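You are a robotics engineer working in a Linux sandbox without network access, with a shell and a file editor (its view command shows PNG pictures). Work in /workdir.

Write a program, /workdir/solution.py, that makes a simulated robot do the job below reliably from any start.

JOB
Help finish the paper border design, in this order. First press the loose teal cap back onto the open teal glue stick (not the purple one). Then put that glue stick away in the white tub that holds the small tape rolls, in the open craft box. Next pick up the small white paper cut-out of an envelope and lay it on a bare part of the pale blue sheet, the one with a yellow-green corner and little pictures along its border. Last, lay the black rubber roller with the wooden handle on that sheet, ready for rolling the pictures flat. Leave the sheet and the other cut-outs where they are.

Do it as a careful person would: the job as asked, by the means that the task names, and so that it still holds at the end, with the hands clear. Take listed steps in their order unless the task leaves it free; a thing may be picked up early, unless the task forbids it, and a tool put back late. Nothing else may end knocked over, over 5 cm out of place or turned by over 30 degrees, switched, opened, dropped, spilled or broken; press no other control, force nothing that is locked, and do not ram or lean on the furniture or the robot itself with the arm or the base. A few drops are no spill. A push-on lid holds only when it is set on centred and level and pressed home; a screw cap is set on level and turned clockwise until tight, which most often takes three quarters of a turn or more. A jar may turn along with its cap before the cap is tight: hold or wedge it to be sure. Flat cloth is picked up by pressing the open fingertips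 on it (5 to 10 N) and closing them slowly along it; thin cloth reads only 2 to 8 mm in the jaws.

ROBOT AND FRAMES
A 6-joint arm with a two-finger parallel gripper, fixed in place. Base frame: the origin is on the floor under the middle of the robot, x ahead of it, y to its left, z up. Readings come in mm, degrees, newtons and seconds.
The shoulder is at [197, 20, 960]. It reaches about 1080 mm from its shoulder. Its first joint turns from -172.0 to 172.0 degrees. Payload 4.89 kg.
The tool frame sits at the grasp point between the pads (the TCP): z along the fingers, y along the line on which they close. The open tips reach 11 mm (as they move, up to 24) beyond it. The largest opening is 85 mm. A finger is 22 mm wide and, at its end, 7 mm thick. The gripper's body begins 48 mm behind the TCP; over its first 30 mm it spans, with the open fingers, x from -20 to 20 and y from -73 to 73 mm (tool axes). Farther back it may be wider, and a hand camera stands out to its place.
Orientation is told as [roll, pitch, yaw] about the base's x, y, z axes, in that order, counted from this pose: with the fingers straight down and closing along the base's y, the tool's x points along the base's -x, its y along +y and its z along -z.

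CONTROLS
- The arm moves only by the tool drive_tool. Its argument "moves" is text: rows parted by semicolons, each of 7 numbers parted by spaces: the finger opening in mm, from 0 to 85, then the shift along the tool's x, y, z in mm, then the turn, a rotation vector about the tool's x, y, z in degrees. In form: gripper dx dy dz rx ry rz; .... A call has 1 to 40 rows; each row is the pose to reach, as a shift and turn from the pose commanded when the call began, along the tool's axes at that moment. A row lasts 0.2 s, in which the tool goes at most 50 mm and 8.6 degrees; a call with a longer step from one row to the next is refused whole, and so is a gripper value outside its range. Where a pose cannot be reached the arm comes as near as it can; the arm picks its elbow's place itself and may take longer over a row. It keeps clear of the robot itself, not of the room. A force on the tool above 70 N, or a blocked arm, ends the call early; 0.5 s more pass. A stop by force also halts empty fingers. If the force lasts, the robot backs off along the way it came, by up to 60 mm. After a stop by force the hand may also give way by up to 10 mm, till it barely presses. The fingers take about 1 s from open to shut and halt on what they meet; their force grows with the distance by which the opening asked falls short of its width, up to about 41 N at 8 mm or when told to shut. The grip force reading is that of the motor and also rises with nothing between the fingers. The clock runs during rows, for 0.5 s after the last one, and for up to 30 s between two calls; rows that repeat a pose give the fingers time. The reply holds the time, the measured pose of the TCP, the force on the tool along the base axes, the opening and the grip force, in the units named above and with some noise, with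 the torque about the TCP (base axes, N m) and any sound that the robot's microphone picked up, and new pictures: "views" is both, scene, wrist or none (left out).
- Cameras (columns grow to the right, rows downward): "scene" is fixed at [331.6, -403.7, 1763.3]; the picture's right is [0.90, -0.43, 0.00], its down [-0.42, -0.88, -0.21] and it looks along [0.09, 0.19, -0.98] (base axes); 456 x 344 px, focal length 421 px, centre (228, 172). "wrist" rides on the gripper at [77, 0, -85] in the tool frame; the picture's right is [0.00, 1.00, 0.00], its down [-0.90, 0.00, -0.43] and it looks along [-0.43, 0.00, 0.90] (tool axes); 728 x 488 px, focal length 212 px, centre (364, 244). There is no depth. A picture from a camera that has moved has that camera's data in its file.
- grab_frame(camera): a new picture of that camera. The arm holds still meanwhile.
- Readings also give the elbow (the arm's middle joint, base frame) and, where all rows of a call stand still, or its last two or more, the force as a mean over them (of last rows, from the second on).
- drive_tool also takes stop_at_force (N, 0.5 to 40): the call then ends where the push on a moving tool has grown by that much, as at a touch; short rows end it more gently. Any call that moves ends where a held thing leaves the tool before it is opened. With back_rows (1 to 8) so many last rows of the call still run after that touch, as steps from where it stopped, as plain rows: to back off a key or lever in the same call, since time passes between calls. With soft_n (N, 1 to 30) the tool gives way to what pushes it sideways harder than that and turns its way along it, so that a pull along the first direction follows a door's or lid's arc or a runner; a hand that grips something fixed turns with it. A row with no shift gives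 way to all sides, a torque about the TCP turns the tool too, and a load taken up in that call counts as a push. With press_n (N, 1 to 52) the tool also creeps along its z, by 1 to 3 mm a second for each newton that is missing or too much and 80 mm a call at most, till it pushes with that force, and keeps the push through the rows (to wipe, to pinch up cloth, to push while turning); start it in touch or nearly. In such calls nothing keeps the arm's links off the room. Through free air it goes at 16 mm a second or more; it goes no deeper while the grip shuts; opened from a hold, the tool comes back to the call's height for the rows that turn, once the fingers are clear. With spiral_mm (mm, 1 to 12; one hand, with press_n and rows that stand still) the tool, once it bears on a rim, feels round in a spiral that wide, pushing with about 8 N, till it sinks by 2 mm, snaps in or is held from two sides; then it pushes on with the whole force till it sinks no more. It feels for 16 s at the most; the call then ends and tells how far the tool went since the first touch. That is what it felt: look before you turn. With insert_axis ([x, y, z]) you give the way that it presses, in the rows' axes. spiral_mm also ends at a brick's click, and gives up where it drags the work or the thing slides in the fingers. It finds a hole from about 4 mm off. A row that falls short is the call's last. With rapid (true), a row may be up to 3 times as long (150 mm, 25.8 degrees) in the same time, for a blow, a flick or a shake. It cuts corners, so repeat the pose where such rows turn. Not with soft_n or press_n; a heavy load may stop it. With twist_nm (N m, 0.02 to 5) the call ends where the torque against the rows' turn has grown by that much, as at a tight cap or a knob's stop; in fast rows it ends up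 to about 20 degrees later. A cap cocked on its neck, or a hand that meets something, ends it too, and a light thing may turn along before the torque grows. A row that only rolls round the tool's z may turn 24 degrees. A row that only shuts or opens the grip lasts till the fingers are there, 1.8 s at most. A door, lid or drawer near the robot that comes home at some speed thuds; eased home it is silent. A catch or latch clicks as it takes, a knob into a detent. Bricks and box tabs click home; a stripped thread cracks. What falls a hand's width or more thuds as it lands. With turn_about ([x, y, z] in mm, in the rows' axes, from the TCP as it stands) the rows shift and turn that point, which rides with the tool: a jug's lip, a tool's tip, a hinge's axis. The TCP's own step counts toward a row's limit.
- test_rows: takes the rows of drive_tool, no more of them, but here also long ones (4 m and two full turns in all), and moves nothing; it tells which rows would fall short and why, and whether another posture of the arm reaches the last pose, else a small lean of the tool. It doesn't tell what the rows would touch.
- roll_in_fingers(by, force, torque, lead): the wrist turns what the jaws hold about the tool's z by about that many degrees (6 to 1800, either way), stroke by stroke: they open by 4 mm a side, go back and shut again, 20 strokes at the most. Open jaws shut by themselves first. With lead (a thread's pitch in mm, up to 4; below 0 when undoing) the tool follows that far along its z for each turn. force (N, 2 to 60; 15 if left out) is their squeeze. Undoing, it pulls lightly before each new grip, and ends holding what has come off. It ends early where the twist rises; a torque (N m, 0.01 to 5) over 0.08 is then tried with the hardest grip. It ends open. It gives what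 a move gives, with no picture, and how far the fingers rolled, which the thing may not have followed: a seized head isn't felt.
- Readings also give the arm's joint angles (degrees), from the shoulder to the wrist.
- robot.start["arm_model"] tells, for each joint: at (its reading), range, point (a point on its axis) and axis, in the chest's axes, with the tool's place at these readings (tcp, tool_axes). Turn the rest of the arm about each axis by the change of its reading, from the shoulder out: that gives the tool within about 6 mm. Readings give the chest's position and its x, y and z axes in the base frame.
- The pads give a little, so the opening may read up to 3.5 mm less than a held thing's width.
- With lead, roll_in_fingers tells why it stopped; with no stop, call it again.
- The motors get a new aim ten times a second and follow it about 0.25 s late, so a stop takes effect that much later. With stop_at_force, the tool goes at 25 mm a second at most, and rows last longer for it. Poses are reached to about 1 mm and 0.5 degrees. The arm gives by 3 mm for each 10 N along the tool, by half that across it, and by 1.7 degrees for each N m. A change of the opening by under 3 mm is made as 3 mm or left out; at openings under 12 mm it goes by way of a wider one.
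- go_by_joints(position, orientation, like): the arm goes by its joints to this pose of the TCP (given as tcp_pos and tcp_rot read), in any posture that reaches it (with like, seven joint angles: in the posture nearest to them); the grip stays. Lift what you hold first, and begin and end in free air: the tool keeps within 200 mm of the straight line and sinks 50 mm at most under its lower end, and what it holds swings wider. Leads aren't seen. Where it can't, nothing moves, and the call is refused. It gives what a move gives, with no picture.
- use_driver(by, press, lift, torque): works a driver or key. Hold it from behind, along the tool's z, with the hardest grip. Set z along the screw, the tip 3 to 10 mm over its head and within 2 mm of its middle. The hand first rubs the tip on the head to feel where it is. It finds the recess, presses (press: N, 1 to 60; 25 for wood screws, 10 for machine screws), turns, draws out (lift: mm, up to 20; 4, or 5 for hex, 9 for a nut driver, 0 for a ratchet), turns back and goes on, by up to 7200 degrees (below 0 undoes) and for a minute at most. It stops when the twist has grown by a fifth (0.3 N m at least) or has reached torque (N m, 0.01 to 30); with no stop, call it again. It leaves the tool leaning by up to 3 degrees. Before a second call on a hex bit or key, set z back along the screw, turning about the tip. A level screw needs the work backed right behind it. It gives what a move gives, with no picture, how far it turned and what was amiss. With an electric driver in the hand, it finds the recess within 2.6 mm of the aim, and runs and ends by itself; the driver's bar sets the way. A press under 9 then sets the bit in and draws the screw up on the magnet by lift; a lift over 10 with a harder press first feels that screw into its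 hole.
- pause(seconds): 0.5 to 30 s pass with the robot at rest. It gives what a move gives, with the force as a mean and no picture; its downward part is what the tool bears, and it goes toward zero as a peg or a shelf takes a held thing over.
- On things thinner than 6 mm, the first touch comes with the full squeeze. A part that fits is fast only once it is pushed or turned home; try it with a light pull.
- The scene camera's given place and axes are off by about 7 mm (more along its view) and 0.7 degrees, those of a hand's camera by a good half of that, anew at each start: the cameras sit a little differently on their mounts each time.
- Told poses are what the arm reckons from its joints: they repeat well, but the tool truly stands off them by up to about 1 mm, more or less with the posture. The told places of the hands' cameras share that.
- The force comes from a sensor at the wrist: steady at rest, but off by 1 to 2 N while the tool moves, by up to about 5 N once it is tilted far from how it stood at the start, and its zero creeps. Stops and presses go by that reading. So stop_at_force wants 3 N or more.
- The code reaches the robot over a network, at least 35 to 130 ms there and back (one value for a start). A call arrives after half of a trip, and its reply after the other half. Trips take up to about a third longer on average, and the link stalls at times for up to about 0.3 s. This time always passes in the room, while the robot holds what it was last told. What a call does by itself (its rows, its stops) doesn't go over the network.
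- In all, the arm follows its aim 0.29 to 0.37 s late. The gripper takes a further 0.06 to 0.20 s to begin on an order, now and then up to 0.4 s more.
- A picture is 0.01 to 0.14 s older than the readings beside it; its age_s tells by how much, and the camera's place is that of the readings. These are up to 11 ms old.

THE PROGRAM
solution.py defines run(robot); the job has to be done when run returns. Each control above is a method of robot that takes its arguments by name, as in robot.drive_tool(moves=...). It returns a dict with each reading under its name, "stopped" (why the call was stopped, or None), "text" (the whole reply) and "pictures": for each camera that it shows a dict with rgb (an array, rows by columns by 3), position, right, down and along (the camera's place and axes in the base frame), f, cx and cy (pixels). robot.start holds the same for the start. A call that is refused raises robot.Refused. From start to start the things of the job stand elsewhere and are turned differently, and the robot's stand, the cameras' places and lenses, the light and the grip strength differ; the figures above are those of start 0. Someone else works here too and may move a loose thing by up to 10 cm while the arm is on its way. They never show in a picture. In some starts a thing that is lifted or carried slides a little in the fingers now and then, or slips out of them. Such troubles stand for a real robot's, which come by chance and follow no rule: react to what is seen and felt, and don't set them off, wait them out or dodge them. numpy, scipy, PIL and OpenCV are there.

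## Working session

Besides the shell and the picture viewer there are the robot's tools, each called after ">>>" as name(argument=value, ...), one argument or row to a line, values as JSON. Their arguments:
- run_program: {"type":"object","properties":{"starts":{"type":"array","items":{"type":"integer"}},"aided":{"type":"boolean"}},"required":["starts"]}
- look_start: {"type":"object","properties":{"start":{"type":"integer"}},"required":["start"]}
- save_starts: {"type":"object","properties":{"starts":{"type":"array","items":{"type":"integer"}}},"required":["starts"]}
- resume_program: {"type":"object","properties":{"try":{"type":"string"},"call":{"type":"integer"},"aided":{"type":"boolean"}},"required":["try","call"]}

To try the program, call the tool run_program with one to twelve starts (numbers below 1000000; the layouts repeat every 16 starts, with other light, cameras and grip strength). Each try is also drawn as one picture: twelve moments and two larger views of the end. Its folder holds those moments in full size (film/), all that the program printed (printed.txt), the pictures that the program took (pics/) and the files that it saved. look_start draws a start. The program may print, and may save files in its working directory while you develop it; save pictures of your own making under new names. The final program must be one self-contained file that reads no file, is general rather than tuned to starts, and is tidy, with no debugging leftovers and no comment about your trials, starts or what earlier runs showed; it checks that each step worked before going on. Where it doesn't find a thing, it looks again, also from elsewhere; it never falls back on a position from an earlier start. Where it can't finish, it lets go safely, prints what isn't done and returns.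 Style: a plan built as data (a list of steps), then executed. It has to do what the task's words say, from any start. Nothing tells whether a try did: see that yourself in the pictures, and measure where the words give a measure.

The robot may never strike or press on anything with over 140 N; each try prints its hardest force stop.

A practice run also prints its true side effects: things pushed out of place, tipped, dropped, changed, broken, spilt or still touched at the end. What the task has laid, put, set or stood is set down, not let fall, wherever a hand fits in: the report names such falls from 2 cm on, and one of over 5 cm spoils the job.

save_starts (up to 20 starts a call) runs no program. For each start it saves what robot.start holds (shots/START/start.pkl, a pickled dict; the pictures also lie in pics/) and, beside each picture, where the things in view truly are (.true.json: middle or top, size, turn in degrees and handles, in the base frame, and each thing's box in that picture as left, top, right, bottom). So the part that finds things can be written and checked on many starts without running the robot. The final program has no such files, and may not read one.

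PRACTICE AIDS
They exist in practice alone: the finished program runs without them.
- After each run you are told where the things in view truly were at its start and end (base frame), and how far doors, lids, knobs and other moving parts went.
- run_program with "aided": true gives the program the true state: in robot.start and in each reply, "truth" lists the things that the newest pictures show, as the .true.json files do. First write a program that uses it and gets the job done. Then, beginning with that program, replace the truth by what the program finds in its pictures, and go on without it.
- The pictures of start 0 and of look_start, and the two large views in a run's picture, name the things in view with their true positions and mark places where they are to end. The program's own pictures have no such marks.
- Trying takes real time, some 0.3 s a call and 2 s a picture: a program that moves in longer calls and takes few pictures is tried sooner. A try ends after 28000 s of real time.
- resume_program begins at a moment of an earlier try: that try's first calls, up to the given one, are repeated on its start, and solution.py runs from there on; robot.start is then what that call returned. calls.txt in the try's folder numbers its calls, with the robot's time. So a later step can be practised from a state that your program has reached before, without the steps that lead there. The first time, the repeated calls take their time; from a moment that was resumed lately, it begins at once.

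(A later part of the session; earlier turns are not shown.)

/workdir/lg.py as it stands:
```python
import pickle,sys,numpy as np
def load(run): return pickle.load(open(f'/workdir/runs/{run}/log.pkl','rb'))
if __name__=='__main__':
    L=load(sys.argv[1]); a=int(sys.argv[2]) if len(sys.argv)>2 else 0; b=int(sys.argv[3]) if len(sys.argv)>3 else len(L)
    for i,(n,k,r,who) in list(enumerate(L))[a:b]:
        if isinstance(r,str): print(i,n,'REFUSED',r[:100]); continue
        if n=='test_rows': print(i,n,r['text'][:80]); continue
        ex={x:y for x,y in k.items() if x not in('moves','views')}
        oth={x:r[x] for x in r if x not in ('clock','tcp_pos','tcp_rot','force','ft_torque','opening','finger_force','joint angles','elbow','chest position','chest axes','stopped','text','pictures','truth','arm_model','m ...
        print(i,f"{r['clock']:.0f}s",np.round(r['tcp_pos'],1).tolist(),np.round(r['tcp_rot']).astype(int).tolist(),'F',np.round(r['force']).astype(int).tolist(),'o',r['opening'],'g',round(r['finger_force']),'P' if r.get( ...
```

>>> run_program(
  starts=[111,112,113,200,201,202,203,204],
)

```text
start 111: the program ran to its end; ended at 553 s after 189 calls; force stops 0; side effects: none; picture: runs/032_start111/film.png
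truly, at the start (base frame, mm): glue stick middle [435.0, -405.0, 796.0], turned -90.0 degrees; tape tub middle [433.0, -147.0, 777.0], turned -86.0 degrees; envelope cut-out middle [665.0, -354.0, 750.0], its own corners [[652.0, -327.0, 750.0], [645.0, -378.0, 751.0], [678.0, -383.0, 751.0], [685.0, -331.0, 750.0]], 100% lying open; border sheet middle [513.0, 56.0, 750.0], its own corners [[396.0, 188.0, 750.0], [414.0, -91.0, 750.0], [630.0, -76.0, 750.0], [612.0, 202.0, 750.0]], 100% lying open; rubber roller middle [438.0, -599.0, 762.0], turned 165.0 degrees; glue stick cap middle [412.0, -455.0, 832.0], turned -90.0 degrees; glue stick paste middle [435.0, -405.0, 797.0], slid to -0.0 (shut 0.0, open 48.0); glue stick middle [412.0, -455.0, 796.0], turned -90.0 degrees; box lid middle [498.0, -278.0, 769.0], turned to 188.0 degrees (shut 0.0, open 188.0); paper tape roll middle [425.0, -157.0, 765.0], turned -90.0 degrees; glue stick wheel middle [412.0, -455.0, 756.0], turned to -0.0 degrees (shut 0.0, open 2880.0); paper tape roll middle [441.0, -109.0, 765.0], turned -90.0 degrees; button tub middle [501.0, -143.0, 777.0], turned -86.0 degrees; compartment box middle [488.0, -143.0, 770.0], turned -86.0 degrees; eraser middle [512.0, -165.0, 763.0], turned -82.0 degrees; box latch middle [483.0, -64.0, 779.0], turned to 128.0 degrees (shut 0.0, open 128.0)
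truly, at the end (base frame, mm): glue stick middle [432.0, -147.0, 785.0], turned 4.0 degrees; tape tub middle [434.0, -147.0, 777.0], turned -86.0 degrees; envelope cut-out middle [540.0, 104.0, 751.0], its own corners [[564.0, 86.0, 750.0], [546.0, 135.0, 752.0], [514.0, 124.0, 752.0], [533.0, 74.0, 750.0]], 100% lying open; border sheet middle [513.0, 56.0, 750.0], its own corners [[396.0, 188.0, 750.0], [414.0, -91.0, 750.0], [630.0, -77.0, 750.0], [612.0, 202.0, 750.0]], 100% lying open; rubber roller middle [481.0, 67.0, 763.0], turned -80.0 degrees; tulip vase cut-out middle [411.0, 126.0, 751.0], its own corners [[403.0, 148.0, 751.0], [404.0, 107.0, 750.0], [421.0, 110.0, 752.0], [416.0, 148.0, 750.0]], 100% lying open; laptop cut-out middle [424.0, 178.0, 751.0], its own corners [[399.0, 188.0, 750.0], [400.0, 163.0, 751.0], [456.0, 178.0, 750.0], [451.0, 192.0, 750.0]], 100% lying open; desk cut-out middle [505.0, 190.0, 751.0], its own corners [[469.0, 192.0, 750.0], [476.0, 184.0, 751.0], [531.0, 187.0, 751.0], [539.0, 197.0, 750.0]], 100% lying open; jacket cut-out middle [416.0, 76.0, 751.0], its own corners [[405.0, 93.0, 751.0], [409.0, 59.0, 750.0], [427.0, 70.0, 750.0], [430.0, 89.0, 752.0]], 100% lying open; roller drum middle [492.0, 1.0, 766.0], turned to -55.9 degrees (shut 0.0, open 360.0); book cut-out middle [414.0, 36.0, 751.0], its own corners [[406.0, 43.0, 751.0], [413.0, 25.0, 750.0], [423.0, 33.0, 750.0], [418.0, 49.0, 751.0]], 100% lying open; backpack cut-out middle [578.0, 187.0, 751.0], its own corners [[547.0, 198.0, 750.0], [566.0, 171.0, 751.0], [601.0, 175.0, 751.0], [606.0, 202.0, 751.0]], 100% lying open; paint marker cap middle [664.0, -15.0, 864.0], turned -56.0 degrees; coffee cup cut-out middle [422.0, -6.0, 751.0], its own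 corners [[411.0, 0.0, 751.0], [416.0, -14.0, 751.0], [429.0, -15.0, 751.0], [431.0, -1.0, 751.0]], 100% lying open; whiteboard marker cap middle [680.0, -9.0, 871.0], turned -152.0 degrees; box latch middle [483.0, -64.0, 779.0], turned to 128.0 degrees (shut 0.0, open 128.0)
truly, parts that move: glue stick paste slides from 0 (shut) to 48 (open) mm: -0 at the start, -0 to -0 on the way, 0 at the end; box lid turns from 0 (shut) to 188 (open) degrees: 188 at the start, 188 to 188 on the way, 188 at the end; glue stick wheel turns from 0 (shut) to 2880 (open) degrees: -0 at the start, -0 to -0 on the way, -0 at the end; box latch turns from 0 (shut) to 128 (open) degrees: 128 at the start, 128 to 128 on the way, 128 at the end; roller drum turns from 0 (shut) to 360 (open) degrees: 2.9 at the start, -189.1 to 2.9 on the way, -55.9 at the end; glue stick wheel turns from 0 (shut) to 2880 (open) degrees: -0 at the start, -0 to -0 on the way, -0 at the end; glue stick wheel turns from 0 (shut) to 2880 (open) degrees: -0 at the start, -0 to -0 on the way, 0 at the end; binder clip jaw turns from 0 (shut) to 35 (open) degrees: -0 at the start, -0 to -0 on the way, -0 at the end
Done: look over the table.
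Trouble: a move ended early: stopped in row 12: the held thing left the tool; the commanded pose is now the measured one.
Trouble: the cap is not in the fingers.
Trouble: a move ended early: stopped in row 7: the held thing left the tool; the commanded pose is now the measured one.
Trouble: the cap is not in the fingers.
Done: press the cap onto the teal glue stick.
Done: put the glue stick in the tape tub.
Done: lay the envelope on the sheet.
Trouble: the roller has been moved.
Trouble: a move ended early: stopped in row 9: the held thing left the tool; the commanded pose is now the measured one.
Trouble: the roller is not in the fingers.
Trouble: a move ended early: stopped in row 23: the held thing left the tool; the commanded pose is now the measured one.
Trouble: the roller is not in the fingers.
Done: lay the roller on the sheet.

start 112: the program ran to its end; ended at 273 s after 87 calls; force stops 0; side effects: none; picture: runs/032_start112/film.png
truly, at the start (base frame, mm): glue stick middle [485.0, -355.0, 796.0], turned -90.0 degrees; tape tub middle [483.0, -97.0, 777.0], turned -86.0 degrees; envelope cut-out middle [715.0, -304.0, 750.0], its own corners [[702.0, -277.0, 750.0], [695.0, -328.0, 751.0], [728.0, -333.0, 751.0], [735.0, -281.0, 750.0]], 100% lying open; border sheet middle [563.0, 106.0, 750.0], its own corners [[446.0, 238.0, 750.0], [464.0, -41.0, 750.0], [680.0, -26.0, 750.0], [662.0, 252.0, 750.0]], 100% lying open; rubber roller middle [485.0, -561.0, 762.0], turned -152.0 degrees; box lid middle [548.0, -228.0, 769.0], turned to 188.0 degrees (shut 0.0, open 188.0); button tub middle [551.0, -93.0, 777.0], turned -86.0 degrees; eraser middle [562.0, -115.0, 763.0], turned -82.0 degrees; paper tape roll middle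 [475.0, -107.0, 765.0], turned -90.0 degrees; compartment box middle [538.0, -93.0, 770.0], turned -86.0 degrees; paper tape roll middle [491.0, -59.0, 765.0], turned -90.0 degrees; button middle [539.0, -57.0, 762.0], turned -150.0 degrees; binder clip jaw middle [588.0, -73.0, 760.0], turned to -0.0 degrees (shut 0.0, open 35.0); button middle [531.0, -43.0, 765.0], turned 160.0 degrees; button middle [547.0, -57.0, 759.0], turned 60.0 degrees; box latch middle [533.0, -14.0, 779.0], turned to 128.0 degrees (shut 0.0, open 128.0)
truly, at the end (base frame, mm): glue stick middle [482.0, -95.0, 785.0], turned 4.0 degrees; tape tub middle [483.0, -97.0, 777.0], turned -86.0 degrees; envelope cut-out middle [592.0, 147.0, 751.0], its own corners [[617.0, 130.0, 750.0], [598.0, 178.0, 752.0], [566.0, 166.0, 752.0], [586.0, 117.0, 750.0]], 100% lying open; border sheet middle [563.0, 106.0, 750.0], its own corners [[446.0, 238.0, 750.0], [464.0, -41.0, 750.0], [680.0, -26.0, 750.0], [662.0, 252.0, 750.0]], 100% lying open; rubber roller middle [532.0, 121.0, 763.0], turned -80.0 degrees; tulip vase cut-out middle [461.0, 176.0, 751.0], its own corners [[452.0, 198.0, 751.0], [454.0, 157.0, 750.0], [471.0, 160.0, 752.0], [466.0, 198.0, 750.0]], 100% lying open; laptop cut-out middle [473.0, 228.0, 751.0], its own corners [[449.0, 238.0, 750.0], [450.0, 213.0, 751.0], [505.0, 228.0, 750.0], [501.0, 242.0, 750.0]], 100% lying open; desk cut-out middle [555.0, 240.0, 751.0], its own corners [[519.0, 242.0, 750.0], [526.0, 234.0, 751.0], [580.0, 237.0, 751.0], [589.0, 247.0, 750.0]], 100% lying open; jacket cut-out middle [465.0, 125.0, 751.0], its own corners [[455.0, 143.0, 751.0], [459.0, 109.0, 750.0], [477.0, 120.0, 750.0], [480.0, 139.0, 752.0]], 100% lying open; roller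 drum middle [544.0, 55.0, 766.0], turned to 2.9 degrees (shut 0.0, open 360.0); book cut-out middle [464.0, 86.0, 751.0], its own corners [[456.0, 93.0, 751.0], [463.0, 75.0, 750.0], [473.0, 83.0, 750.0], [467.0, 99.0, 751.0]], 100% lying open; backpack cut-out middle [628.0, 237.0, 751.0], its own corners [[597.0, 248.0, 750.0], [616.0, 221.0, 751.0], [651.0, 225.0, 751.0], [656.0, 252.0, 751.0]], 100% lying open; paint marker cap middle [714.0, 35.0, 864.0], turned -56.0 degrees; whiteboard marker cap middle [730.0, 41.0, 871.0], turned -152.0 degrees; coffee cup cut-out middle [472.0, 43.0, 751.0], its own corners [[461.0, 50.0, 751.0], [466.0, 36.0, 751.0], [479.0, 35.0, 751.0], [481.0, 49.0, 751.0]], 100% lying open; box latch middle [533.0, -14.0, 779.0], turned to 128.0 degrees (shut 0.0, open 128.0)
truly, parts that move: box lid turns from 0 (shut) to 188 (open) degrees: 188 at the start, 188 to 188 on the way, 188 at the end; binder clip jaw turns from 0 (shut) to 35 (open) degrees: -0 at the start, -0 to -0 on the way, -0 at the end; box latch turns from 0 (shut) to 128 (open) degrees: 128 at the start, 128 to 128 on the way, 128 at the end; glue stick paste slides from 0 (shut) to 48 (open) mm: -0 at the start, -0 to -0 on the way, 0 at the end; glue stick wheel turns from 0 (shut) to 2880 (open) degrees: -0 at the start, -0 to -0 on the way, -0 at the end; roller drum turns from 0 (shut) to 360 (open) degrees: 2.9 at the start, 2.9 to 2.9 on the way, 2.9 at the end; glue stick wheel turns from 0 (shut) to 2880 (open) degrees: -0 at the start, -0 to -0 on the way, -0 at the end; glue stick wheel turns from 0 (shut) to 2880 (open) degrees: -0 at the start, -0 to -0 on the way, 0 at the end
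Done: look over the table.
Done: press the cap onto the teal glue stick.
Done: put the glue stick in the tape tub.
Done: lay the envelope on the sheet.
Done: lay the roller on the sheet.

start 113: the program ran to its end; ended at 282 s after 89 calls; force stops 0; side effects: none; picture: runs/032_start113/film.png
truly, at the start (base frame, mm): glue stick middle [435.0, -405.0, 796.0], turned -90.0 degrees; tape tub middle [433.0, -147.0, 777.0], turned -86.0 degrees; envelope cut-out middle [665.0, -354.0, 750.0], its own corners [[652.0, -327.0, 750.0], [645.0, -378.0, 751.0], [678.0, -383.0, 751.0], [685.0, -331.0, 750.0]], 100% lying open; border sheet middle [513.0, 56.0, 750.0], its own corners [[396.0, 188.0, 750.0], [414.0, -91.0, 750.0], [630.0, -76.0, 750.0], [612.0, 202.0, 750.0]], 100% lying open; rubber roller middle [423.0, -564.0, 762.0], turned 111.0 degrees; glue stick cap middle [412.0, -455.0, 832.0], turned -90.0 degrees; glue stick paste middle [435.0, -405.0, 797.0], slid to -0.0 (shut 0.0, open 48.0); box lid middle [498.0, -278.0, 769.0], turned to 188.0 degrees (shut 0.0, open 188.0); glue stick middle [412.0, -455.0, 796.0], turned -90.0 degrees; paper tape roll middle [425.0, -157.0, 765.0], turned -90.0 degrees; glue stick wheel middle [435.0, -405.0, 756.0], turned to -0.0 degrees (shut 0.0, open 2880.0); eraser middle [512.0, -165.0, 763.0], turned -82.0 degrees; button tub middle [501.0, -143.0, 777.0], turned -86.0 degrees; compartment box middle [488.0, -143.0, 770.0], turned -86.0 degrees; paper tape roll middle [441.0, -109.0, 765.0], turned -90.0 degrees; button middle [489.0, -107.0, 762.0], turned -150.0 degrees
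truly, at the end (base frame, mm): glue stick middle [435.0, -146.0, 785.0], turned 2.0 degrees; tape tub middle [433.0, -147.0, 777.0], turned -86.0 degrees; envelope cut-out middle [541.0, 98.0, 751.0], its own corners [[566.0, 80.0, 750.0], [548.0, 129.0, 752.0], [516.0, 117.0, 752.0], [534.0, 68.0, 750.0]], 100% lying open; border sheet middle [513.0, 56.0, 750.0], its own corners [[396.0, 188.0, 750.0], [415.0, -91.0, 750.0], [630.0, -76.0, 750.0], [612.0, 202.0, 750.0]], 100% lying open; rubber roller middle [476.0, 79.0, 763.0], turned -80.0 degrees; laptop cut-out middle [423.0, 178.0, 751.0], its own corners [[399.0, 188.0, 750.0], [399.0, 163.0, 751.0], [455.0, 178.0, 750.0], [451.0, 192.0, 750.0]], 100% lying open; tulip vase cut-out middle [411.0, 126.0, 751.0], its own corners [[402.0, 148.0, 751.0], [404.0, 107.0, 750.0], [421.0, 110.0, 752.0], [416.0, 148.0, 750.0]], 100% lying open; desk cut-out middle [505.0, 190.0, 751.0], its own corners [[469.0, 193.0, 750.0], [476.0, 184.0, 751.0], [530.0, 187.0, 751.0], [539.0, 197.0, 750.0]], 100% lying open; jacket cut-out middle [415.0, 76.0, 751.0], its own corners [[405.0, 93.0, 751.0], [409.0, 59.0, 750.0], [427.0, 70.0, 750.0], [430.0, 89.0, 752.0]], 100% lying open; roller drum middle [488.0, 13.0, 766.0], turned to 5.2 degrees (shut 0.0, open 360.0); book cut-out middle [414.0, 36.0, 751.0], its own corners [[406.0, 43.0, 751.0], [413.0, 25.0, 750.0], [423.0, 33.0, 750.0], [417.0, 49.0, 751.0]], 100% lying open; backpack cut-out middle [578.0, 187.0, 751.0], its own corners [[547.0, 198.0, 750.0], [566.0, 171.0, 751.0], [601.0, 175.0, 751.0], [606.0, 202.0, 751.0]], 100% lying open; coffee cup cut-out middle [422.0, -7.0, 751.0], its own corners [[411.0, 0.0, 751.0], [416.0, -14.0, 751.0], [429.0, -15.0, 751.0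], [431.0, -1.0, 751.0]], 100% lying open; paint marker cap middle [664.0, -15.0, 864.0], turned -56.0 degrees; whiteboard marker cap middle [680.0, -9.0, 871.0], turned -152.0 degrees; box latch middle [483.0, -63.0, 779.0], turned to 128.0 degrees (shut 0.0, open 128.0)
truly, parts that move: glue stick paste slides from 0 (shut) to 48 (open) mm: -0 at the start, -0 to -0 on the way, 0 at the end; box lid turns from 0 (shut) to 188 (open) degrees: 188 at the start, 188 to 188 on the way, 188 at the end; glue stick wheel turns from 0 (shut) to 2880 (open) degrees: -0 at the start, -0 to -0 on the way, -0 at the end; roller drum turns from 0 (shut) to 360 (open) degrees: 2.9 at the start, 2.9 to 5.2 on the way, 5.2 at the end; binder clip jaw turns from 0 (shut) to 35 (open) degrees: -0 at the start, -0 to -0 on the way, -0 at the end; binder clip jaw turns from 0 (shut) to 35 (open) degrees: -0 at the start, -0 to -0 on the way, -0 at the end; binder clip jaw turns from 0 (shut) to 35 (open) degrees: -0 at the start, -0 to -0 on the way, -0 at the end; binder clip jaw turns from 0 (shut) to 35 (open) degrees: -0 at the start, -0 to -0 on the way, -0 at the end
Done: look over the table.
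Done: press the cap onto the teal glue stick.
Done: put the glue stick in the tape tub.
Done: lay the envelope on the sheet.
Done: lay the roller on the sheet.

start 200: the program ran to its end; ended at 894 s after 296 calls; force stops 0; side effects: brayer on the floor; cut backpack on the floor; cut backpack was pushed out of place; picture: runs/032_start200/film.png
truly, at the start (base frame, mm): glue stick middle [485.0, -405.0, 796.0], turned -90.0 degrees; tape tub middle [483.0, -147.0, 777.0], turned -86.0 degrees; envelope cut-out middle [715.0, -354.0, 750.0], its own corners [[702.0, -327.0, 750.0], [695.0, -378.0, 751.0], [728.0, -383.0, 751.0], [735.0, -331.0, 750.0]], 100% lying open; border sheet middle [563.0, 56.0, 750.0], its own corners [[446.0, 188.0, 750.0], [464.0, -91.0, 750.0], [680.0, -76.0, 750.0], [662.0, 202.0, 750.0]], 100% lying open; rubber roller middle [519.0, -736.0, 762.0], turned 162.0 degrees; glue stick cap middle [462.0, -455.0, 832.0], turned -90.0 degrees; glue stick paste middle [485.0, -405.0, 797.0], slid to -0.0 (shut 0.0, open 48.0); glue stick middle [462.0, -455.0, 796.0], turned -90.0 degrees; box lid middle [548.0, -278.0, 769.0], turned to 188.0 degrees (shut 0.0, open 188.0); cap cut-out middle [591.0, -456.0, 750.0], its own corners [[582.0, -439.0, 750.0], [584.0, -479.0, 751.0], [604.0, -452.0, 750.0], [598.0, -441.0, 750.0]], 100% lying open; paper tape roll middle [475.0, -157.0, 765.0], turned -90.0 degrees; shoe cut-out middle [635.0, -421.0, 750.0], its own corners [[620.0, -408.0, 750.0], [637.0, -445.0, 751.0], [647.0, -411.0, 750.0], [639.0, -399.0, 750.0]], 100% lying open; eraser middle [562.0, -165.0, 763.0], turned -82.0 degrees; button tub middle [551.0, -143.0, 777.0], turned -86.0 degrees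; compartment box middle [538.0, -143.0, 770.0], turned -86.0 degrees; paper tape roll middle [491.0, -109.0, 765.0], turned -90.0 degrees
truly, at the end (base frame, mm): glue stick middle [480.0, -146.0, 785.0], turned 3.0 degrees; tape tub middle [483.0, -147.0, 777.0], turned -86.0 degrees; envelope cut-out middle [557.0, 72.0, 751.0], its own corners [[579.0, 51.0, 750.0], [567.0, 102.0, 752.0], [534.0, 94.0, 752.0], [547.0, 43.0, 750.0]], 100% lying open; border sheet middle [563.0, 56.0, 750.0], its own corners [[446.0, 188.0, 750.0], [465.0, -91.0, 750.0], [680.0, -76.0, 750.0], [661.0, 202.0, 750.0]], 100% lying open; rubber roller middle [263.0, 650.0, 14.0], turned 132.0 degrees; glue stick cap middle [482.0, -182.0, 785.0], turned 4.0 degrees; box lid middle [548.0, -278.0, 769.0], turned to 188.0 degrees (shut 0.0, open 188.0); paper tape roll middle [475.0, -157.0, 765.0], turned -90.0 degrees; glue stick cap middle [462.0, -455.0, 832.0], turned -90.0 degrees; glue stick wheel middle [478.0, -106.0, 785.0], turned to 0.0 degrees (shut 0.0, open 2880.0); eraser middle [562.0, -165.0, 763.0], turned -82.0 degrees; button tub middle [551.0, -143.0, 777.0], turned -86.0 degrees; compartment box middle [538.0, -143.0, 770.0], turned -86.0 degrees; paper tape roll middle [491.0, -109.0, 765.0], turned -90.0 degrees; glue stick middle [462.0, -455.0, 796.0], turned -90.0 degrees; button middle [539.0, -107.0, 762.0], turned -150.0 degrees
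truly, parts that move: glue stick paste slides from 0 (shut) to 48 (open) mm: -0 at the start, -0 to -0 on the way, 0 at the end; box lid turns from 0 (shut) to 188 (open) degrees: 188 at the start, 188 to 188 on the way, 188 at the end; roller drum turns from 0 (shut) to 360 (open) degrees: 2.9 at the start, 2.9 to 57.1 on the way, 57.1 at the end; glue stick wheel turns from 0 (shut) to 2880 (open) degrees: -0 at the start, -0 to -0 on the way, 0 at the end; glue stick wheel turns from 0 (shut) to 2880 (open) degrees: -0 at the start, -0 to -0 on the way, -0 at the end; glue stick wheel turns from 0 (shut) to 2880 (open) degrees: -0 at the start, -0 to -0 on the way, 0 at the end; box latch turns from 0 (shut) to 128 (open) degrees: 128 at the start, 128 to 128 on the way, 128 at the end; binder clip jaw turns from 0 (shut) to 35 (open) degrees: -0 at the start, -0 to -0 on the way, -0 at the end
Done: look over the table.
Done: press the cap onto the teal glue stick.
Done: put the glue stick in the tape tub.
Done: lay the envelope on the sheet.
Trouble: the roller does not lie on the sheet.
Trouble: the roller is nowhere to be seen.
Trouble: the roller is nowhere to be seen.
Trouble: the roller is nowhere to be seen.
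Trouble: the roller is nowhere to be seen.
Trouble: the roller is nowhere to be seen.
Trouble: the roller is nowhere to be seen.
Trouble: the roller is nowhere to be seen.
Trouble: the roller is nowhere to be seen.
Trouble: the roller is nowhere to be seen.
Not done: lay the roller on the sheet.

start 201: the program ran to its end; ended at 330 s after 106 calls; force stops 0; side effects: none; picture: runs/032_start201/film.png
truly, at the start (base frame, mm): glue stick middle [435.0, -405.0, 796.0], turned -90.0 degrees; tape tub middle [433.0, -147.0, 777.0], turned -86.0 degrees; envelope cut-out middle [665.0, -354.0, 750.0], its own corners [[652.0, -327.0, 750.0], [645.0, -378.0, 751.0], [678.0, -383.0, 751.0], [685.0, -331.0, 750.0]], 100% lying open; border sheet middle [513.0, 56.0, 750.0], its own corners [[396.0, 188.0, 750.0], [414.0, -91.0, 750.0], [630.0, -76.0, 750.0], [612.0, 202.0, 750.0]], 100% lying open; rubber roller middle [507.0, -764.0, 762.0], turned 142.0 degrees; permanent marker cap middle [680.0, -26.0, 877.0], turned -90.0 degrees; ballpoint pen cap middle [694.0, -63.0, 876.0], turned -53.0 degrees; gel pen cap middle [708.0, -53.0, 882.0], turned -8.0 degrees; paint marker cap middle [664.0, -15.0, 864.0], turned -56.0 degrees; felt pen cap middle [719.0, -35.0, 888.0], turned 39.0 degrees; felt pen cap middle [719.0, -16.0, 894.0], turned 89.0 degrees; whiteboard marker cap middle [680.0, -9.0, 871.0], turned -152.0 degrees; felt pen cap middle [708.0, 1.0, 886.0], turned 139.0 degrees; highlighter cap middle [664.0, -35.0, 848.0], turned 59.0 degrees; pencil middle [676.0, -61.0, 840.0], turned -100.0 degrees; ballpoint pen middle [691.0, -56.0, 821.0], turned -53.0 degrees
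truly, at the end (base frame, mm): glue stick middle [433.0, -145.0, 785.0], turned 3.0 degrees; tape tub middle [434.0, -147.0, 777.0], turned -86.0 degrees; envelope cut-out middle [542.0, 103.0, 751.0], its own corners [[567.0, 85.0, 750.0], [548.0, 134.0, 751.0], [517.0, 122.0, 752.0], [536.0, 73.0, 750.0]], 100% lying open; border sheet middle [513.0, 56.0, 750.0], its own corners [[396.0, 188.0, 750.0], [414.0, -91.0, 750.0], [630.0, -76.0, 750.0], [612.0, 202.0, 750.0]], 100% lying open; rubber roller middle [479.0, 76.0, 763.0], turned -80.0 degrees; tulip vase cut-out middle [411.0, 126.0, 751.0], its own corners [[402.0, 148.0, 751.0], [404.0, 107.0, 750.0], [421.0, 110.0, 752.0], [416.0, 148.0, 750.0]], 100% lying open; laptop cut-out middle [423.0, 178.0, 751.0], its own corners [[399.0, 188.0, 750.0], [399.0, 163.0, 751.0], [455.0, 178.0, 750.0], [451.0, 192.0, 750.0]], 100% lying open; desk cut-out middle [505.0, 190.0, 751.0], its own corners [[469.0, 193.0, 750.0], [476.0, 184.0, 751.0], [530.0, 187.0, 751.0], [539.0, 197.0, 750.0]], 100% lying open; jacket cut-out middle [415.0, 76.0, 751.0], its own corners [[405.0, 93.0, 751.0], [409.0, 59.0, 750.0], [427.0, 70.0, 750.0], [430.0, 89.0, 752.0]], 100% lying open; roller drum middle [490.0, 10.0, 766.0], turned to 85.8 degrees (shut 0.0, open 360.0); book cut-out middle [414.0, 36.0, 751.0], its own corners [[406.0, 43.0, 751.0], [413.0, 25.0, 750.0], [423.0, 33.0, 750.0], [417.0, 49.0, 751.0]], 100% lying open; backpack cut-out middle [578.0, 187.0, 751.0], its own corners [[547.0, 198.0, 750.0], [566.0, 171.0, 751.0], [601.0, 175.0, 751.0], [606.0, 202.0, 751.0]], 100% lying open; paint marker cap middle [664.0, -15.0, 864.0], turned -56.0 degrees; coffee cup cut-out middle [422.0, -7.0, 751.0], its own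 corners [[411.0, 0.0, 751.0], [416.0, -14.0, 751.0], [429.0, -15.0, 751.0], [431.0, -1.0, 751.0]], 100% lying open; whiteboard marker cap middle [680.0, -9.0, 871.0], turned -152.0 degrees; box latch middle [483.0, -63.0, 779.0], turned to 128.0 degrees (shut 0.0, open 128.0)
truly, parts that move: box lid turns from 0 (shut) to 188 (open) degrees: 188 at the start, 188 to 188 on the way, 188 at the end; glue stick paste slides from 0 (shut) to 48 (open) mm: -0 at the start, -0 to -0 on the way, 0 at the end; binder clip jaw turns from 0 (shut) to 35 (open) degrees: -0 at the start, -0 to -0 on the way, -0 at the end; binder clip jaw turns from 0 (shut) to 35 (open) degrees: -0 at the start, -0 to -0 on the way, -0 at the end; roller drum turns from 0 (shut) to 360 (open) degrees: 2.9 at the start, 2.9 to 85.8 on the way, 85.8 at the end; glue stick wheel turns from 0 (shut) to 2880 (open) degrees: -0 at the start, -0 to -0 on the way, -0 at the end; binder clip jaw turns from 0 (shut) to 35 (open) degrees: -0 at the start, -0 to -0 on the way, -0 at the end; binder clip jaw turns from 0 (shut) to 35 (open) degrees: -0 at the start, -0 to -0 on the way, -0 at the end
Done: look over the table.
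Done: press the cap onto the teal glue stick.
Done: put the glue stick in the tape tub.
Done: lay the envelope on the sheet.
Trouble: a move ended early: stopped in row 8: the held thing left the tool; the commanded pose is now the measured one.
Trouble: the roller is not in the fingers.
Trouble: a move ended early: stopped in row 5: the held thing left the tool; the commanded pose is now the measured one.
Trouble: the roller is not in the fingers.
Done: lay the roller on the sheet.

start 202: the program ran to its end; ended at 305 s after 100 calls; force stops 0; side effects: none; picture: runs/032_start202/film.png
truly, at the start (base frame, mm): glue stick middle [485.0, -455.0, 796.0], turned -90.0 degrees; tape tub middle [483.0, -197.0, 777.0], turned -86.0 degrees; envelope cut-out middle [715.0, -404.0, 750.0], its own corners [[702.0, -377.0, 750.0], [695.0, -428.0, 751.0], [728.0, -433.0, 751.0], [735.0, -381.0, 750.0]], 100% lying open; border sheet middle [563.0, 6.0, 750.0], its own corners [[446.0, 138.0, 750.0], [464.0, -141.0, 750.0], [680.0, -126.0, 750.0], [662.0, 152.0, 750.0]], 100% lying open; rubber roller middle [583.0, -805.0, 762.0], turned -4.0 degrees; glue stick cap middle [462.0, -505.0, 832.0], turned -90.0 degrees; glue stick middle [462.0, -505.0, 796.0], turned -90.0 degrees; glue stick paste middle [485.0, -455.0, 797.0], slid to -0.0 (shut 0.0, open 48.0); glue stick wheel middle [462.0, -505.0, 756.0], turned to -0.0 degrees (shut 0.0, open 2880.0); glue stick wheel middle [485.0, -455.0, 756.0], turned to -0.0 degrees (shut 0.0, open 2880.0); cap cut-out middle [591.0, -506.0, 750.0], its own corners [[582.0, -489.0, 750.0], [584.0, -529.0, 751.0], [604.0, -502.0, 750.0], [598.0, -491.0, 750.0]], 100% lying open; box lid middle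 [548.0, -328.0, 769.0], turned to 188.0 degrees (shut 0.0, open 188.0); shoe cut-out middle [635.0, -471.0, 750.0], its own corners [[620.0, -458.0, 750.0], [637.0, -495.0, 751.0], [647.0, -461.0, 750.0], [639.0, -449.0, 750.0]], 100% lying open; clock cut-out middle [649.0, -527.0, 750.0], its own corners [[638.0, -510.0, 750.0], [631.0, -531.0, 751.0], [659.0, -542.0, 751.0], [665.0, -517.0, 750.0]], 100% lying open; paper tape roll middle [475.0, -207.0, 765.0], turned -90.0 degrees; eraser middle [562.0, -215.0, 763.0], turned -82.0 degrees
truly, at the end (base frame, mm): glue stick middle [485.0, -196.0, 785.0], turned 3.0 degrees; tape tub middle [483.0, -197.0, 777.0], turned -86.0 degrees; envelope cut-out middle [525.0, 74.0, 751.0], its own corners [[554.0, 64.0, 750.0], [522.0, 105.0, 752.0], [495.0, 84.0, 752.0], [527.0, 43.0, 751.0]], 100% lying open; border sheet middle [563.0, 6.0, 750.0], its own corners [[446.0, 138.0, 750.0], [465.0, -141.0, 750.0], [680.0, -126.0, 750.0], [661.0, 152.0, 750.0]], 100% lying open; rubber roller middle [573.0, 27.0, 763.0], turned -122.0 degrees; paint marker cap middle [714.0, -65.0, 864.0], turned -56.0 degrees; whiteboard marker cap middle [730.0, -59.0, 871.0], turned -152.0 degrees; felt pen cap middle [758.0, -49.0, 886.0], turned 139.0 degrees; permanent marker cap middle [730.0, -76.0, 877.0], turned -90.0 degrees; felt pen cap middle [769.0, -66.0, 894.0], turned 89.0 degrees; highlighter cap middle [714.0, -85.0, 848.0], turned 59.0 degrees; backpack cut-out middle [628.0, 137.0, 751.0], its own corners [[596.0, 148.0, 750.0], [616.0, 121.0, 751.0], [651.0, 125.0, 751.0], [655.0, 152.0, 751.0]], 100% lying open; desk cut-out middle [555.0, 140.0, 751.0], its own corners [[519.0, 142.0, 750.0], [526.0, 134.0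, 751.0], [580.0, 138.0, 751.0], [589.0, 147.0, 750.0]], 100% lying open; felt pen cap middle [769.0, -85.0, 888.0], turned 39.0 degrees; roller drum middle [537.0, -30.0, 766.0], turned to 7.5 degrees (shut 0.0, open 360.0); paint marker middle [714.0, -65.0, 815.0], turned -56.0 degrees
truly, parts that move: glue stick paste slides from 0 (shut) to 48 (open) mm: -0 at the start, -0 to -0 on the way, 0 at the end; glue stick wheel turns from 0 (shut) to 2880 (open) degrees: -0 at the start, -0 to -0 on the way, -0 at the end; glue stick wheel turns from 0 (shut) to 2880 (open) degrees: -0 at the start, -0 to -0 on the way, 0 at the end; box lid turns from 0 (shut) to 188 (open) degrees: 188 at the start, 188 to 188 on the way, 188 at the end; roller drum turns from 0 (shut) to 360 (open) degrees: 2.9 at the start, 2 to 7.5 on the way, 7.5 at the end; box latch turns from 0 (shut) to 128 (open) degrees: 128 at the start, 128 to 128 on the way, 128 at the end; binder clip jaw turns from 0 (shut) to 35 (open) degrees: -0 at the start, -0 to -0 on the way, -0 at the end; binder clip jaw turns from 0 (shut) to 35 (open) degrees: -0 at the start, -0 to -0 on the way, -0 at the end
Done: look over the table.
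Done: press the cap onto the teal glue stick.
Done: put the glue stick in the tape tub.
Done: lay the envelope on the sheet.
Done: lay the roller on the sheet.

start 203: the program did not end by itself; ended at 253 s after 82 calls; force stops 0; side effects: brayer is still touched; picture: runs/032_start203/film.png
truly, at the start (base frame, mm): glue stick middle [485.0, -405.0, 796.0], turned -90.0 degrees; tape tub middle [483.0, -147.0, 777.0], turned -86.0 degrees; envelope cut-out middle [715.0, -354.0, 750.0], its own corners [[702.0, -327.0, 750.0], [695.0, -378.0, 751.0], [728.0, -383.0, 751.0], [735.0, -331.0, 750.0]], 100% lying open; border sheet middle [563.0, 56.0, 750.0], its own corners [[446.0, 188.0, 750.0], [464.0, -91.0, 750.0], [680.0, -76.0, 750.0], [662.0, 202.0, 750.0]], 100% lying open; rubber roller middle [624.0, -712.0, 762.0], turned -29.0 degrees; glue stick cap middle [462.0, -455.0, 832.0], turned -90.0 degrees; glue stick paste middle [485.0, -405.0, 797.0], slid to -0.0 (shut 0.0, open 48.0); box lid middle [548.0, -278.0, 769.0], turned to 188.0 degrees (shut 0.0, open 188.0); paper tape roll middle [475.0, -157.0, 765.0], turned -90.0 degrees; button tub middle [551.0, -143.0, 777.0], turned -86.0 degrees; paper tape roll middle [491.0, -109.0, 765.0], turned -90.0 degrees; glue stick middle [462.0, -455.0, 796.0], turned -90.0 degrees; eraser middle [562.0, -165.0, 763.0], turned -82.0 degrees; compartment box middle [538.0, -143.0, 770.0], turned -86.0 degrees; glue stick wheel middle [485.0, -405.0, 756.0], turned to -0.0 degrees (shut 0.0, open 2880.0); button middle [539.0, -107.0, 762.0], turned -150.0 degrees
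truly, at the end (base frame, mm): glue stick middle [479.0, -145.0, 785.0], turned 4.0 degrees; tape tub middle [483.0, -147.0, 777.0], turned -86.0 degrees; envelope cut-out middle [591.0, 104.0, 751.0], its own corners [[614.0, 85.0, 750.0], [599.0, 134.0, 752.0], [566.0, 124.0, 752.0], [582.0, 74.0, 750.0]], 100% lying open; border sheet middle [563.0, 56.0, 750.0], its own corners [[446.0, 188.0, 750.0], [464.0, -91.0, 750.0], [680.0, -76.0, 750.0], [662.0, 202.0, 750.0]], 100% lying open; rubber roller middle [624.0, -713.0, 762.0], turned -29.0 degrees; roller drum middle [682.0, -745.0, 766.0], turned to 3.1 degrees (shut 0.0, open 360.0); plant cut-out middle [661.0, -600.0, 750.0], its own corners [[640.0, -601.0, 750.0], [644.0, -612.0, 750.0], [677.0, -608.0, 751.0], [669.0, -583.0, 750.0]], 100% lying open; plywood tag middle [745.0, -800.0, 751.0], turned -82.0 degrees; paper burnisher middle [735.0, -600.0, 753.0], turned -78.0 degrees; lined note slip middle [825.0, -655.0, 750.0], its own corners [[793.0, -588.0, 750.0], [782.0, -715.0, 750.0], [857.0, -722.0, 750.0], [868.0, -595.0, 750.0]], 100% lying open; rubber stamp middle [840.0, -785.0, 789.0], turned -75.0 degrees; plywood tag middle [810.0, -875.0, 751.0], turned -10.0 degrees; card blank middle [545.0, -940.0, 750.0], its own corners [[441.0, -864.0, 750.0], [433.0, -1004.0, 750.0], [649.0, -1016.0, 750.0], [657.0, -876.0, 750.0]], 100% lying open; clock cut-out middle [649.0, -477.0, 750.0], its own corners [[638.0, -460.0, 750.0], [631.0, -481.0, 751.0], [659.0, -492.0, 751.0], [665.0, -467.0, 750.0]], 100% lying open; cap cut-out middle [591.0, -456.0, 750.0], its own corners [[582.0, -439.0, 750.0], [584.0, -479.0, 751.0], [604.0, -452.0, 750.0], [598.0, -441.0, 750.0]], 100% lying open;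 camera cut-out middle [716.0, -465.0, 750.0], its own corners [[708.0, -443.0, 750.0], [699.0, -480.0, 751.0], [721.0, -486.0, 751.0], [730.0, -449.0, 750.0]], 100% lying open
truly, parts that move: glue stick paste slides from 0 (shut) to 48 (open) mm: -0 at the start, -0 to -0 on the way, 0 at the end; box lid turns from 0 (shut) to 188 (open) degrees: 188 at the start, 188 to 188 on the way, 188 at the end; glue stick wheel turns from 0 (shut) to 2880 (open) degrees: -0 at the start, -0 to -0 on the way, -0 at the end; roller drum turns from 0 (shut) to 360 (open) degrees: 2.9 at the start, 2.9 to 3.1 on the way, 3.1 at the end; binder clip jaw turns from 0 (shut) to 35 (open) degrees: -0 at the start, -0 to -0 on the way, -0 at the end; binder clip jaw turns from 0 (shut) to 35 (open) degrees: -0 at the start, -0 to -0 on the way, -0 at the end; binder clip jaw turns from 0 (shut) to 35 (open) degrees: -0 at the start, -0 to -0 on the way, -0 at the end; binder clip jaw turns from 0 (shut) to 35 (open) degrees: -0 at the start, -0 to -0 on the way, -0 at the end
Done: look over the table.
Done: press the cap onto the teal glue stick.
Done: put the glue stick in the tape tub.
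Done: lay the envelope on the sheet.

start 204: the program ran to its end; ended at 278 s after 88 calls; force stops 0; side effects: none; picture: runs/032_start204/film.png
truly, at the start (base frame, mm): glue stick middle [435.0, -405.0, 796.0], turned -90.0 degrees; tape tub middle [433.0, -147.0, 777.0], turned -86.0 degrees; envelope cut-out middle [665.0, -354.0, 750.0], its own corners [[652.0, -327.0, 750.0], [645.0, -378.0, 751.0], [678.0, -383.0, 751.0], [685.0, -331.0, 750.0]], 100% lying open; border sheet middle [513.0, 56.0, 750.0], its own corners [[396.0, 188.0, 750.0], [414.0, -91.0, 750.0], [630.0, -76.0, 750.0], [612.0, 202.0, 750.0]], 100% lying open; rubber roller middle [447.0, -705.0, 762.0], turned 32.0 degrees; glue stick cap middle [412.0, -455.0, 832.0], turned -90.0 degrees; glue stick middle [412.0, -455.0, 796.0], turned -90.0 degrees; glue stick wheel middle [412.0, -455.0, 756.0], turned to -0.0 degrees (shut 0.0, open 2880.0); glue stick paste middle [435.0, -405.0, 797.0], slid to -0.0 (shut 0.0, open 48.0); glue stick wheel middle [435.0, -405.0, 756.0], turned to -0.0 degrees (shut 0.0, open 2880.0); roller drum middle [503.0, -669.0, 766.0], turned to 2.9 degrees (shut 0.0, open 360.0)
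truly, at the end (base frame, mm): glue stick middle [432.0, -145.0, 785.0], turned 3.0 degrees; tape tub middle [433.0, -147.0, 777.0], turned -86.0 degrees; envelope cut-out middle [540.0, 108.0, 751.0], its own corners [[563.0, 89.0, 750.0], [547.0, 138.0, 752.0], [515.0, 128.0, 752.0], [531.0, 78.0, 750.0]], 100% lying open; border sheet middle [513.0, 56.0, 750.0], its own corners [[396.0, 188.0, 750.0], [415.0, -91.0, 750.0], [630.0, -76.0, 750.0], [612.0, 202.0, 750.0]], 100% lying open; rubber roller middle [478.0, 72.0, 763.0], turned -80.0 degrees; tulip vase cut-out middle [411.0, 126.0, 751.0], its own corners [[402.0, 148.0, 751.0], [404.0, 107.0, 750.0], [421.0, 110.0, 752.0], [416.0, 148.0, 750.0]], 100% lying open; laptop cut-out middle [423.0, 178.0, 751.0], its own corners [[399.0, 188.0, 750.0], [399.0, 163.0, 751.0], [455.0, 178.0, 750.0], [451.0, 192.0, 750.0]], 100% lying open; desk cut-out middle [505.0, 190.0, 751.0], its own corners [[469.0, 193.0, 750.0], [476.0, 184.0, 751.0], [530.0, 187.0, 751.0], [539.0, 197.0, 750.0]], 100% lying open; jacket cut-out middle [415.0, 76.0, 751.0], its own corners [[405.0, 93.0, 751.0], [409.0, 59.0, 750.0], [427.0, 70.0, 750.0], [430.0, 89.0, 752.0]], 100% lying open; roller drum middle [489.0, 6.0, 766.0], turned to 3.5 degrees (shut 0.0, open 360.0); book cut-out middle [414.0, 36.0, 751.0], its own corners [[406.0, 43.0, 751.0], [413.0, 25.0, 750.0], [423.0, 33.0, 750.0], [417.0, 49.0, 751.0]], 100% lying open; backpack cut-out middle [578.0, 187.0, 751.0], its own corners [[547.0, 198.0, 750.0], [566.0, 171.0, 751.0], [601.0, 175.0, 751.0], [606.0, 202.0, 751.0]], 100% lying open; paint marker cap middle [664.0, -15.0, 864.0], turned -56.0 degrees; coffee cup cut-out middle [422.0, -7.0, 751.0], its own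 corners [[411.0, 0.0, 751.0], [416.0, -14.0, 751.0], [429.0, -15.0, 751.0], [431.0, -1.0, 751.0]], 100% lying open; whiteboard marker cap middle [680.0, -9.0, 871.0], turned -152.0 degrees; box latch middle [483.0, -63.0, 779.0], turned to 128.0 degrees (shut 0.0, open 128.0)
truly, parts that move: glue stick wheel turns from 0 (shut) to 2880 (open) degrees: -0 at the start, -0 to -0 on the way, -0 at the end; glue stick paste slides from 0 (shut) to 48 (open) mm: -0 at the start, -0 to -0 on the way, 0 at the end; glue stick wheel turns from 0 (shut) to 2880 (open) degrees: -0 at the start, -0 to -0 on the way, 0 at the end; roller drum turns from 0 (shut) to 360 (open) degrees: 2.9 at the start, 2.9 to 3.5 on the way, 3.5 at the end; box lid turns from 0 (shut) to 188 (open) degrees: 188 at the start, 188 to 188 on the way, 188 at the end; binder clip jaw turns from 0 (shut) to 35 (open) degrees: -0 at the start, -0 to -0 on the way, -0 at the end; binder clip jaw turns from 0 (shut) to 35 (open) degrees: -0 at the start, -0 to -0 on the way, -0 at the end; glue stick wheel turns from 0 (shut) to 2880 (open) degrees: -0 at the start, -0 to -0 on the way, -0 at the end
Done: look over the table.
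Done: press the cap onto the teal glue stick.
Done: put the glue stick in the tape tub.
Done: lay the envelope on the sheet.
Done: lay the roller on the sheet.
```

```bash
cd /workdir; ls -la runs/032_start203 | head; cat runs/032_start203/printed.txt; tail -5 runs/032_start203/calls.txt | cut -c1-250; python3 lg.py 032_start200 72 96 | cut -c1-190; free -m; dmesg 2>/dev/null | tail -3
```

```text
total 1660
drwxr-xr-x  4 agent agent    4096 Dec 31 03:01 .
drwxr-xr-x 81 agent agent    4096 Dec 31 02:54 ..
-rw-r--r--  1 agent agent    1761 Jan  1  1970 calls.txt
drwxr-xr-x  2 agent agent    4096 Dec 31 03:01 film
-rw-r--r--  1 agent agent 1569291 Jan  1  1970 film.png
drwxr-xr-x  2 agent agent    4096 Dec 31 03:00 pics
-rw-r--r--  1 agent agent     152 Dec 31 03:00 printed.txt
-rw-r--r--  1 agent agent  102359 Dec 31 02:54 solution.py
Done: look over the table.
Done: press the cap onto the teal glue stick.
Done: put the glue stick in the tape tub.
Done: lay the envelope on the sheet.
78 241.6 s drive_tool
79 244.5 s drive_tool
80 248.0 s drive_tool
81 250.7 s drive_tool
82 252.6 s drive_tool
72 212s [546.4, 102.0, 777.9] [52, 0, -152] F [-1, 1, -1] o 12.3 g 0     jaws<lay_envelope<_run_code
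73 215s [528.9, 135.8, 778.0] [52, 0, -152] F [-2, 0, -2] o 12.3 g 0     lay_envelope<_run_code
74 218s [529.6, 136.2, 919.4] [0, 0, -152] F [0, 0, -1] o 12.3 g 0     lay_envelope<_run_code
75 223s [607.4, 97.6, 915.7] [0, 0, -38] F [0, 0, 0] o 85.2 g 0     look<check_envelope
76 225s [639.8, 82.3, 914.4] [0, 0, 8] F [-1, 0, 0] o 85.2 g 0 P    look<check_envelope
77 231s [501.7, -777.0, 960.2] [0, -4, -61] F [0, 1, 0] o 85.2 g 0 P    look<close_look<locate<find_roller<take_
78 234s [545.4, -744.7, 889.9] [0, 0, -18] F [0, 0, 0] o 85.2 g 0 P    look<close_look<locate<find_roller<take_
79 238s [512.8, -734.8, 822.0] [0, 0, -18] F [0, 0, 0] o 37.6 g 0 P    take_roller
80 241s [512.9, -734.8, 777.7] [0, 0, -18] F [0, 0, 0] o 37.6 g 0   {'stop_at_force': 4.0}  feel<take_roller
81 242s [512.8, -734.8, 777.8] [0, 0, -17] F [0, 0, 0] o 20.8 g 27     jaws<take_roller<_run_code
82 254s [587.6, 21.4, 844.5] [0, 0, 60] F [0, 0, -1] o 20.8 g 26     carry<lay_roller
83 259s [567.9, 228.1, 806.6] [0, 0, 90] F [0, -1, -2] o 20.8 g 27     carry<lay_roller
84 261s [567.2, 228.2, 778.0] [0, 0, 91] F [0, 0, 1] o 20.8 g 26   {'stop_at_force': 16.0}  feel<lay_roller
85 263s [567.0, 228.9, 777.9] [0, 0, 91] F [1, 2, 0] o 37.6 g 0     jaws<let_go<lay_roller
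86 265s [566.7, 228.5, 822.7] [0, 0, 91] F [0, 0, 0] o 37.6 g 0    {'heard': 'thud, thud'} let_go<lay_roller
87 267s [566.1, 301.6, 964.4] [0, 0, 91] F [0, -1, -1] o 84.8 g 0 P   {'heard': 'thud, thud'} look<check_roller
88 269s [567.1, 301.6, 984.0] [0, 0, 91] F [0, 0, -1] o 84.8 g 0     clear_hand<<genexpr><back_off
89 272s [639.9, 210.0, 954.8] [0, 0, 19] F [0, 0, 0] o 84.8 g 0 P    look<close_look<locate<find_roller<take_
90 280s [486.4, -774.5, 955.1] [0, -3, -61] F [-1, 0, 0] o 84.8 g 0 P    look<close_look<locate<find_roller<take_
91 282s [501.3, -559.4, 1015.0] [0, 0, -32] F [0, 0, -1] o 84.8 g 0 P    look<survey<locate<find_roller<take_roll
92 284s [577.1, -664.4, 1014.7] [0, 0, -33] F [0, 0, 0] o 84.8 g 0 P    look<survey<locate<find_roller<take_roll
93 287s [717.7, -528.1, 1014.3] [0, 0, -24] F [0, 0, 0] o 84.8 g 0 P    look<survey<locate<find_roller<take_roll
94 289s [567.2, -400.7, 1013.5] [0, 0, -24] F [-1, 0, -1] o 84.8 g 0 P    look<survey<locate<find_roller<take_roll
95 292s [616.9, -259.9, 1014.4] [0, 0, -16] F [0, 0, 0] o 84.8 g 0 P    look<survey<locate<find_roller<take_roll
               total        used        free      shared  buff/cache   available
Mem:            3984         394        3325          13         489        3589
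Swap:              0           0           0
```

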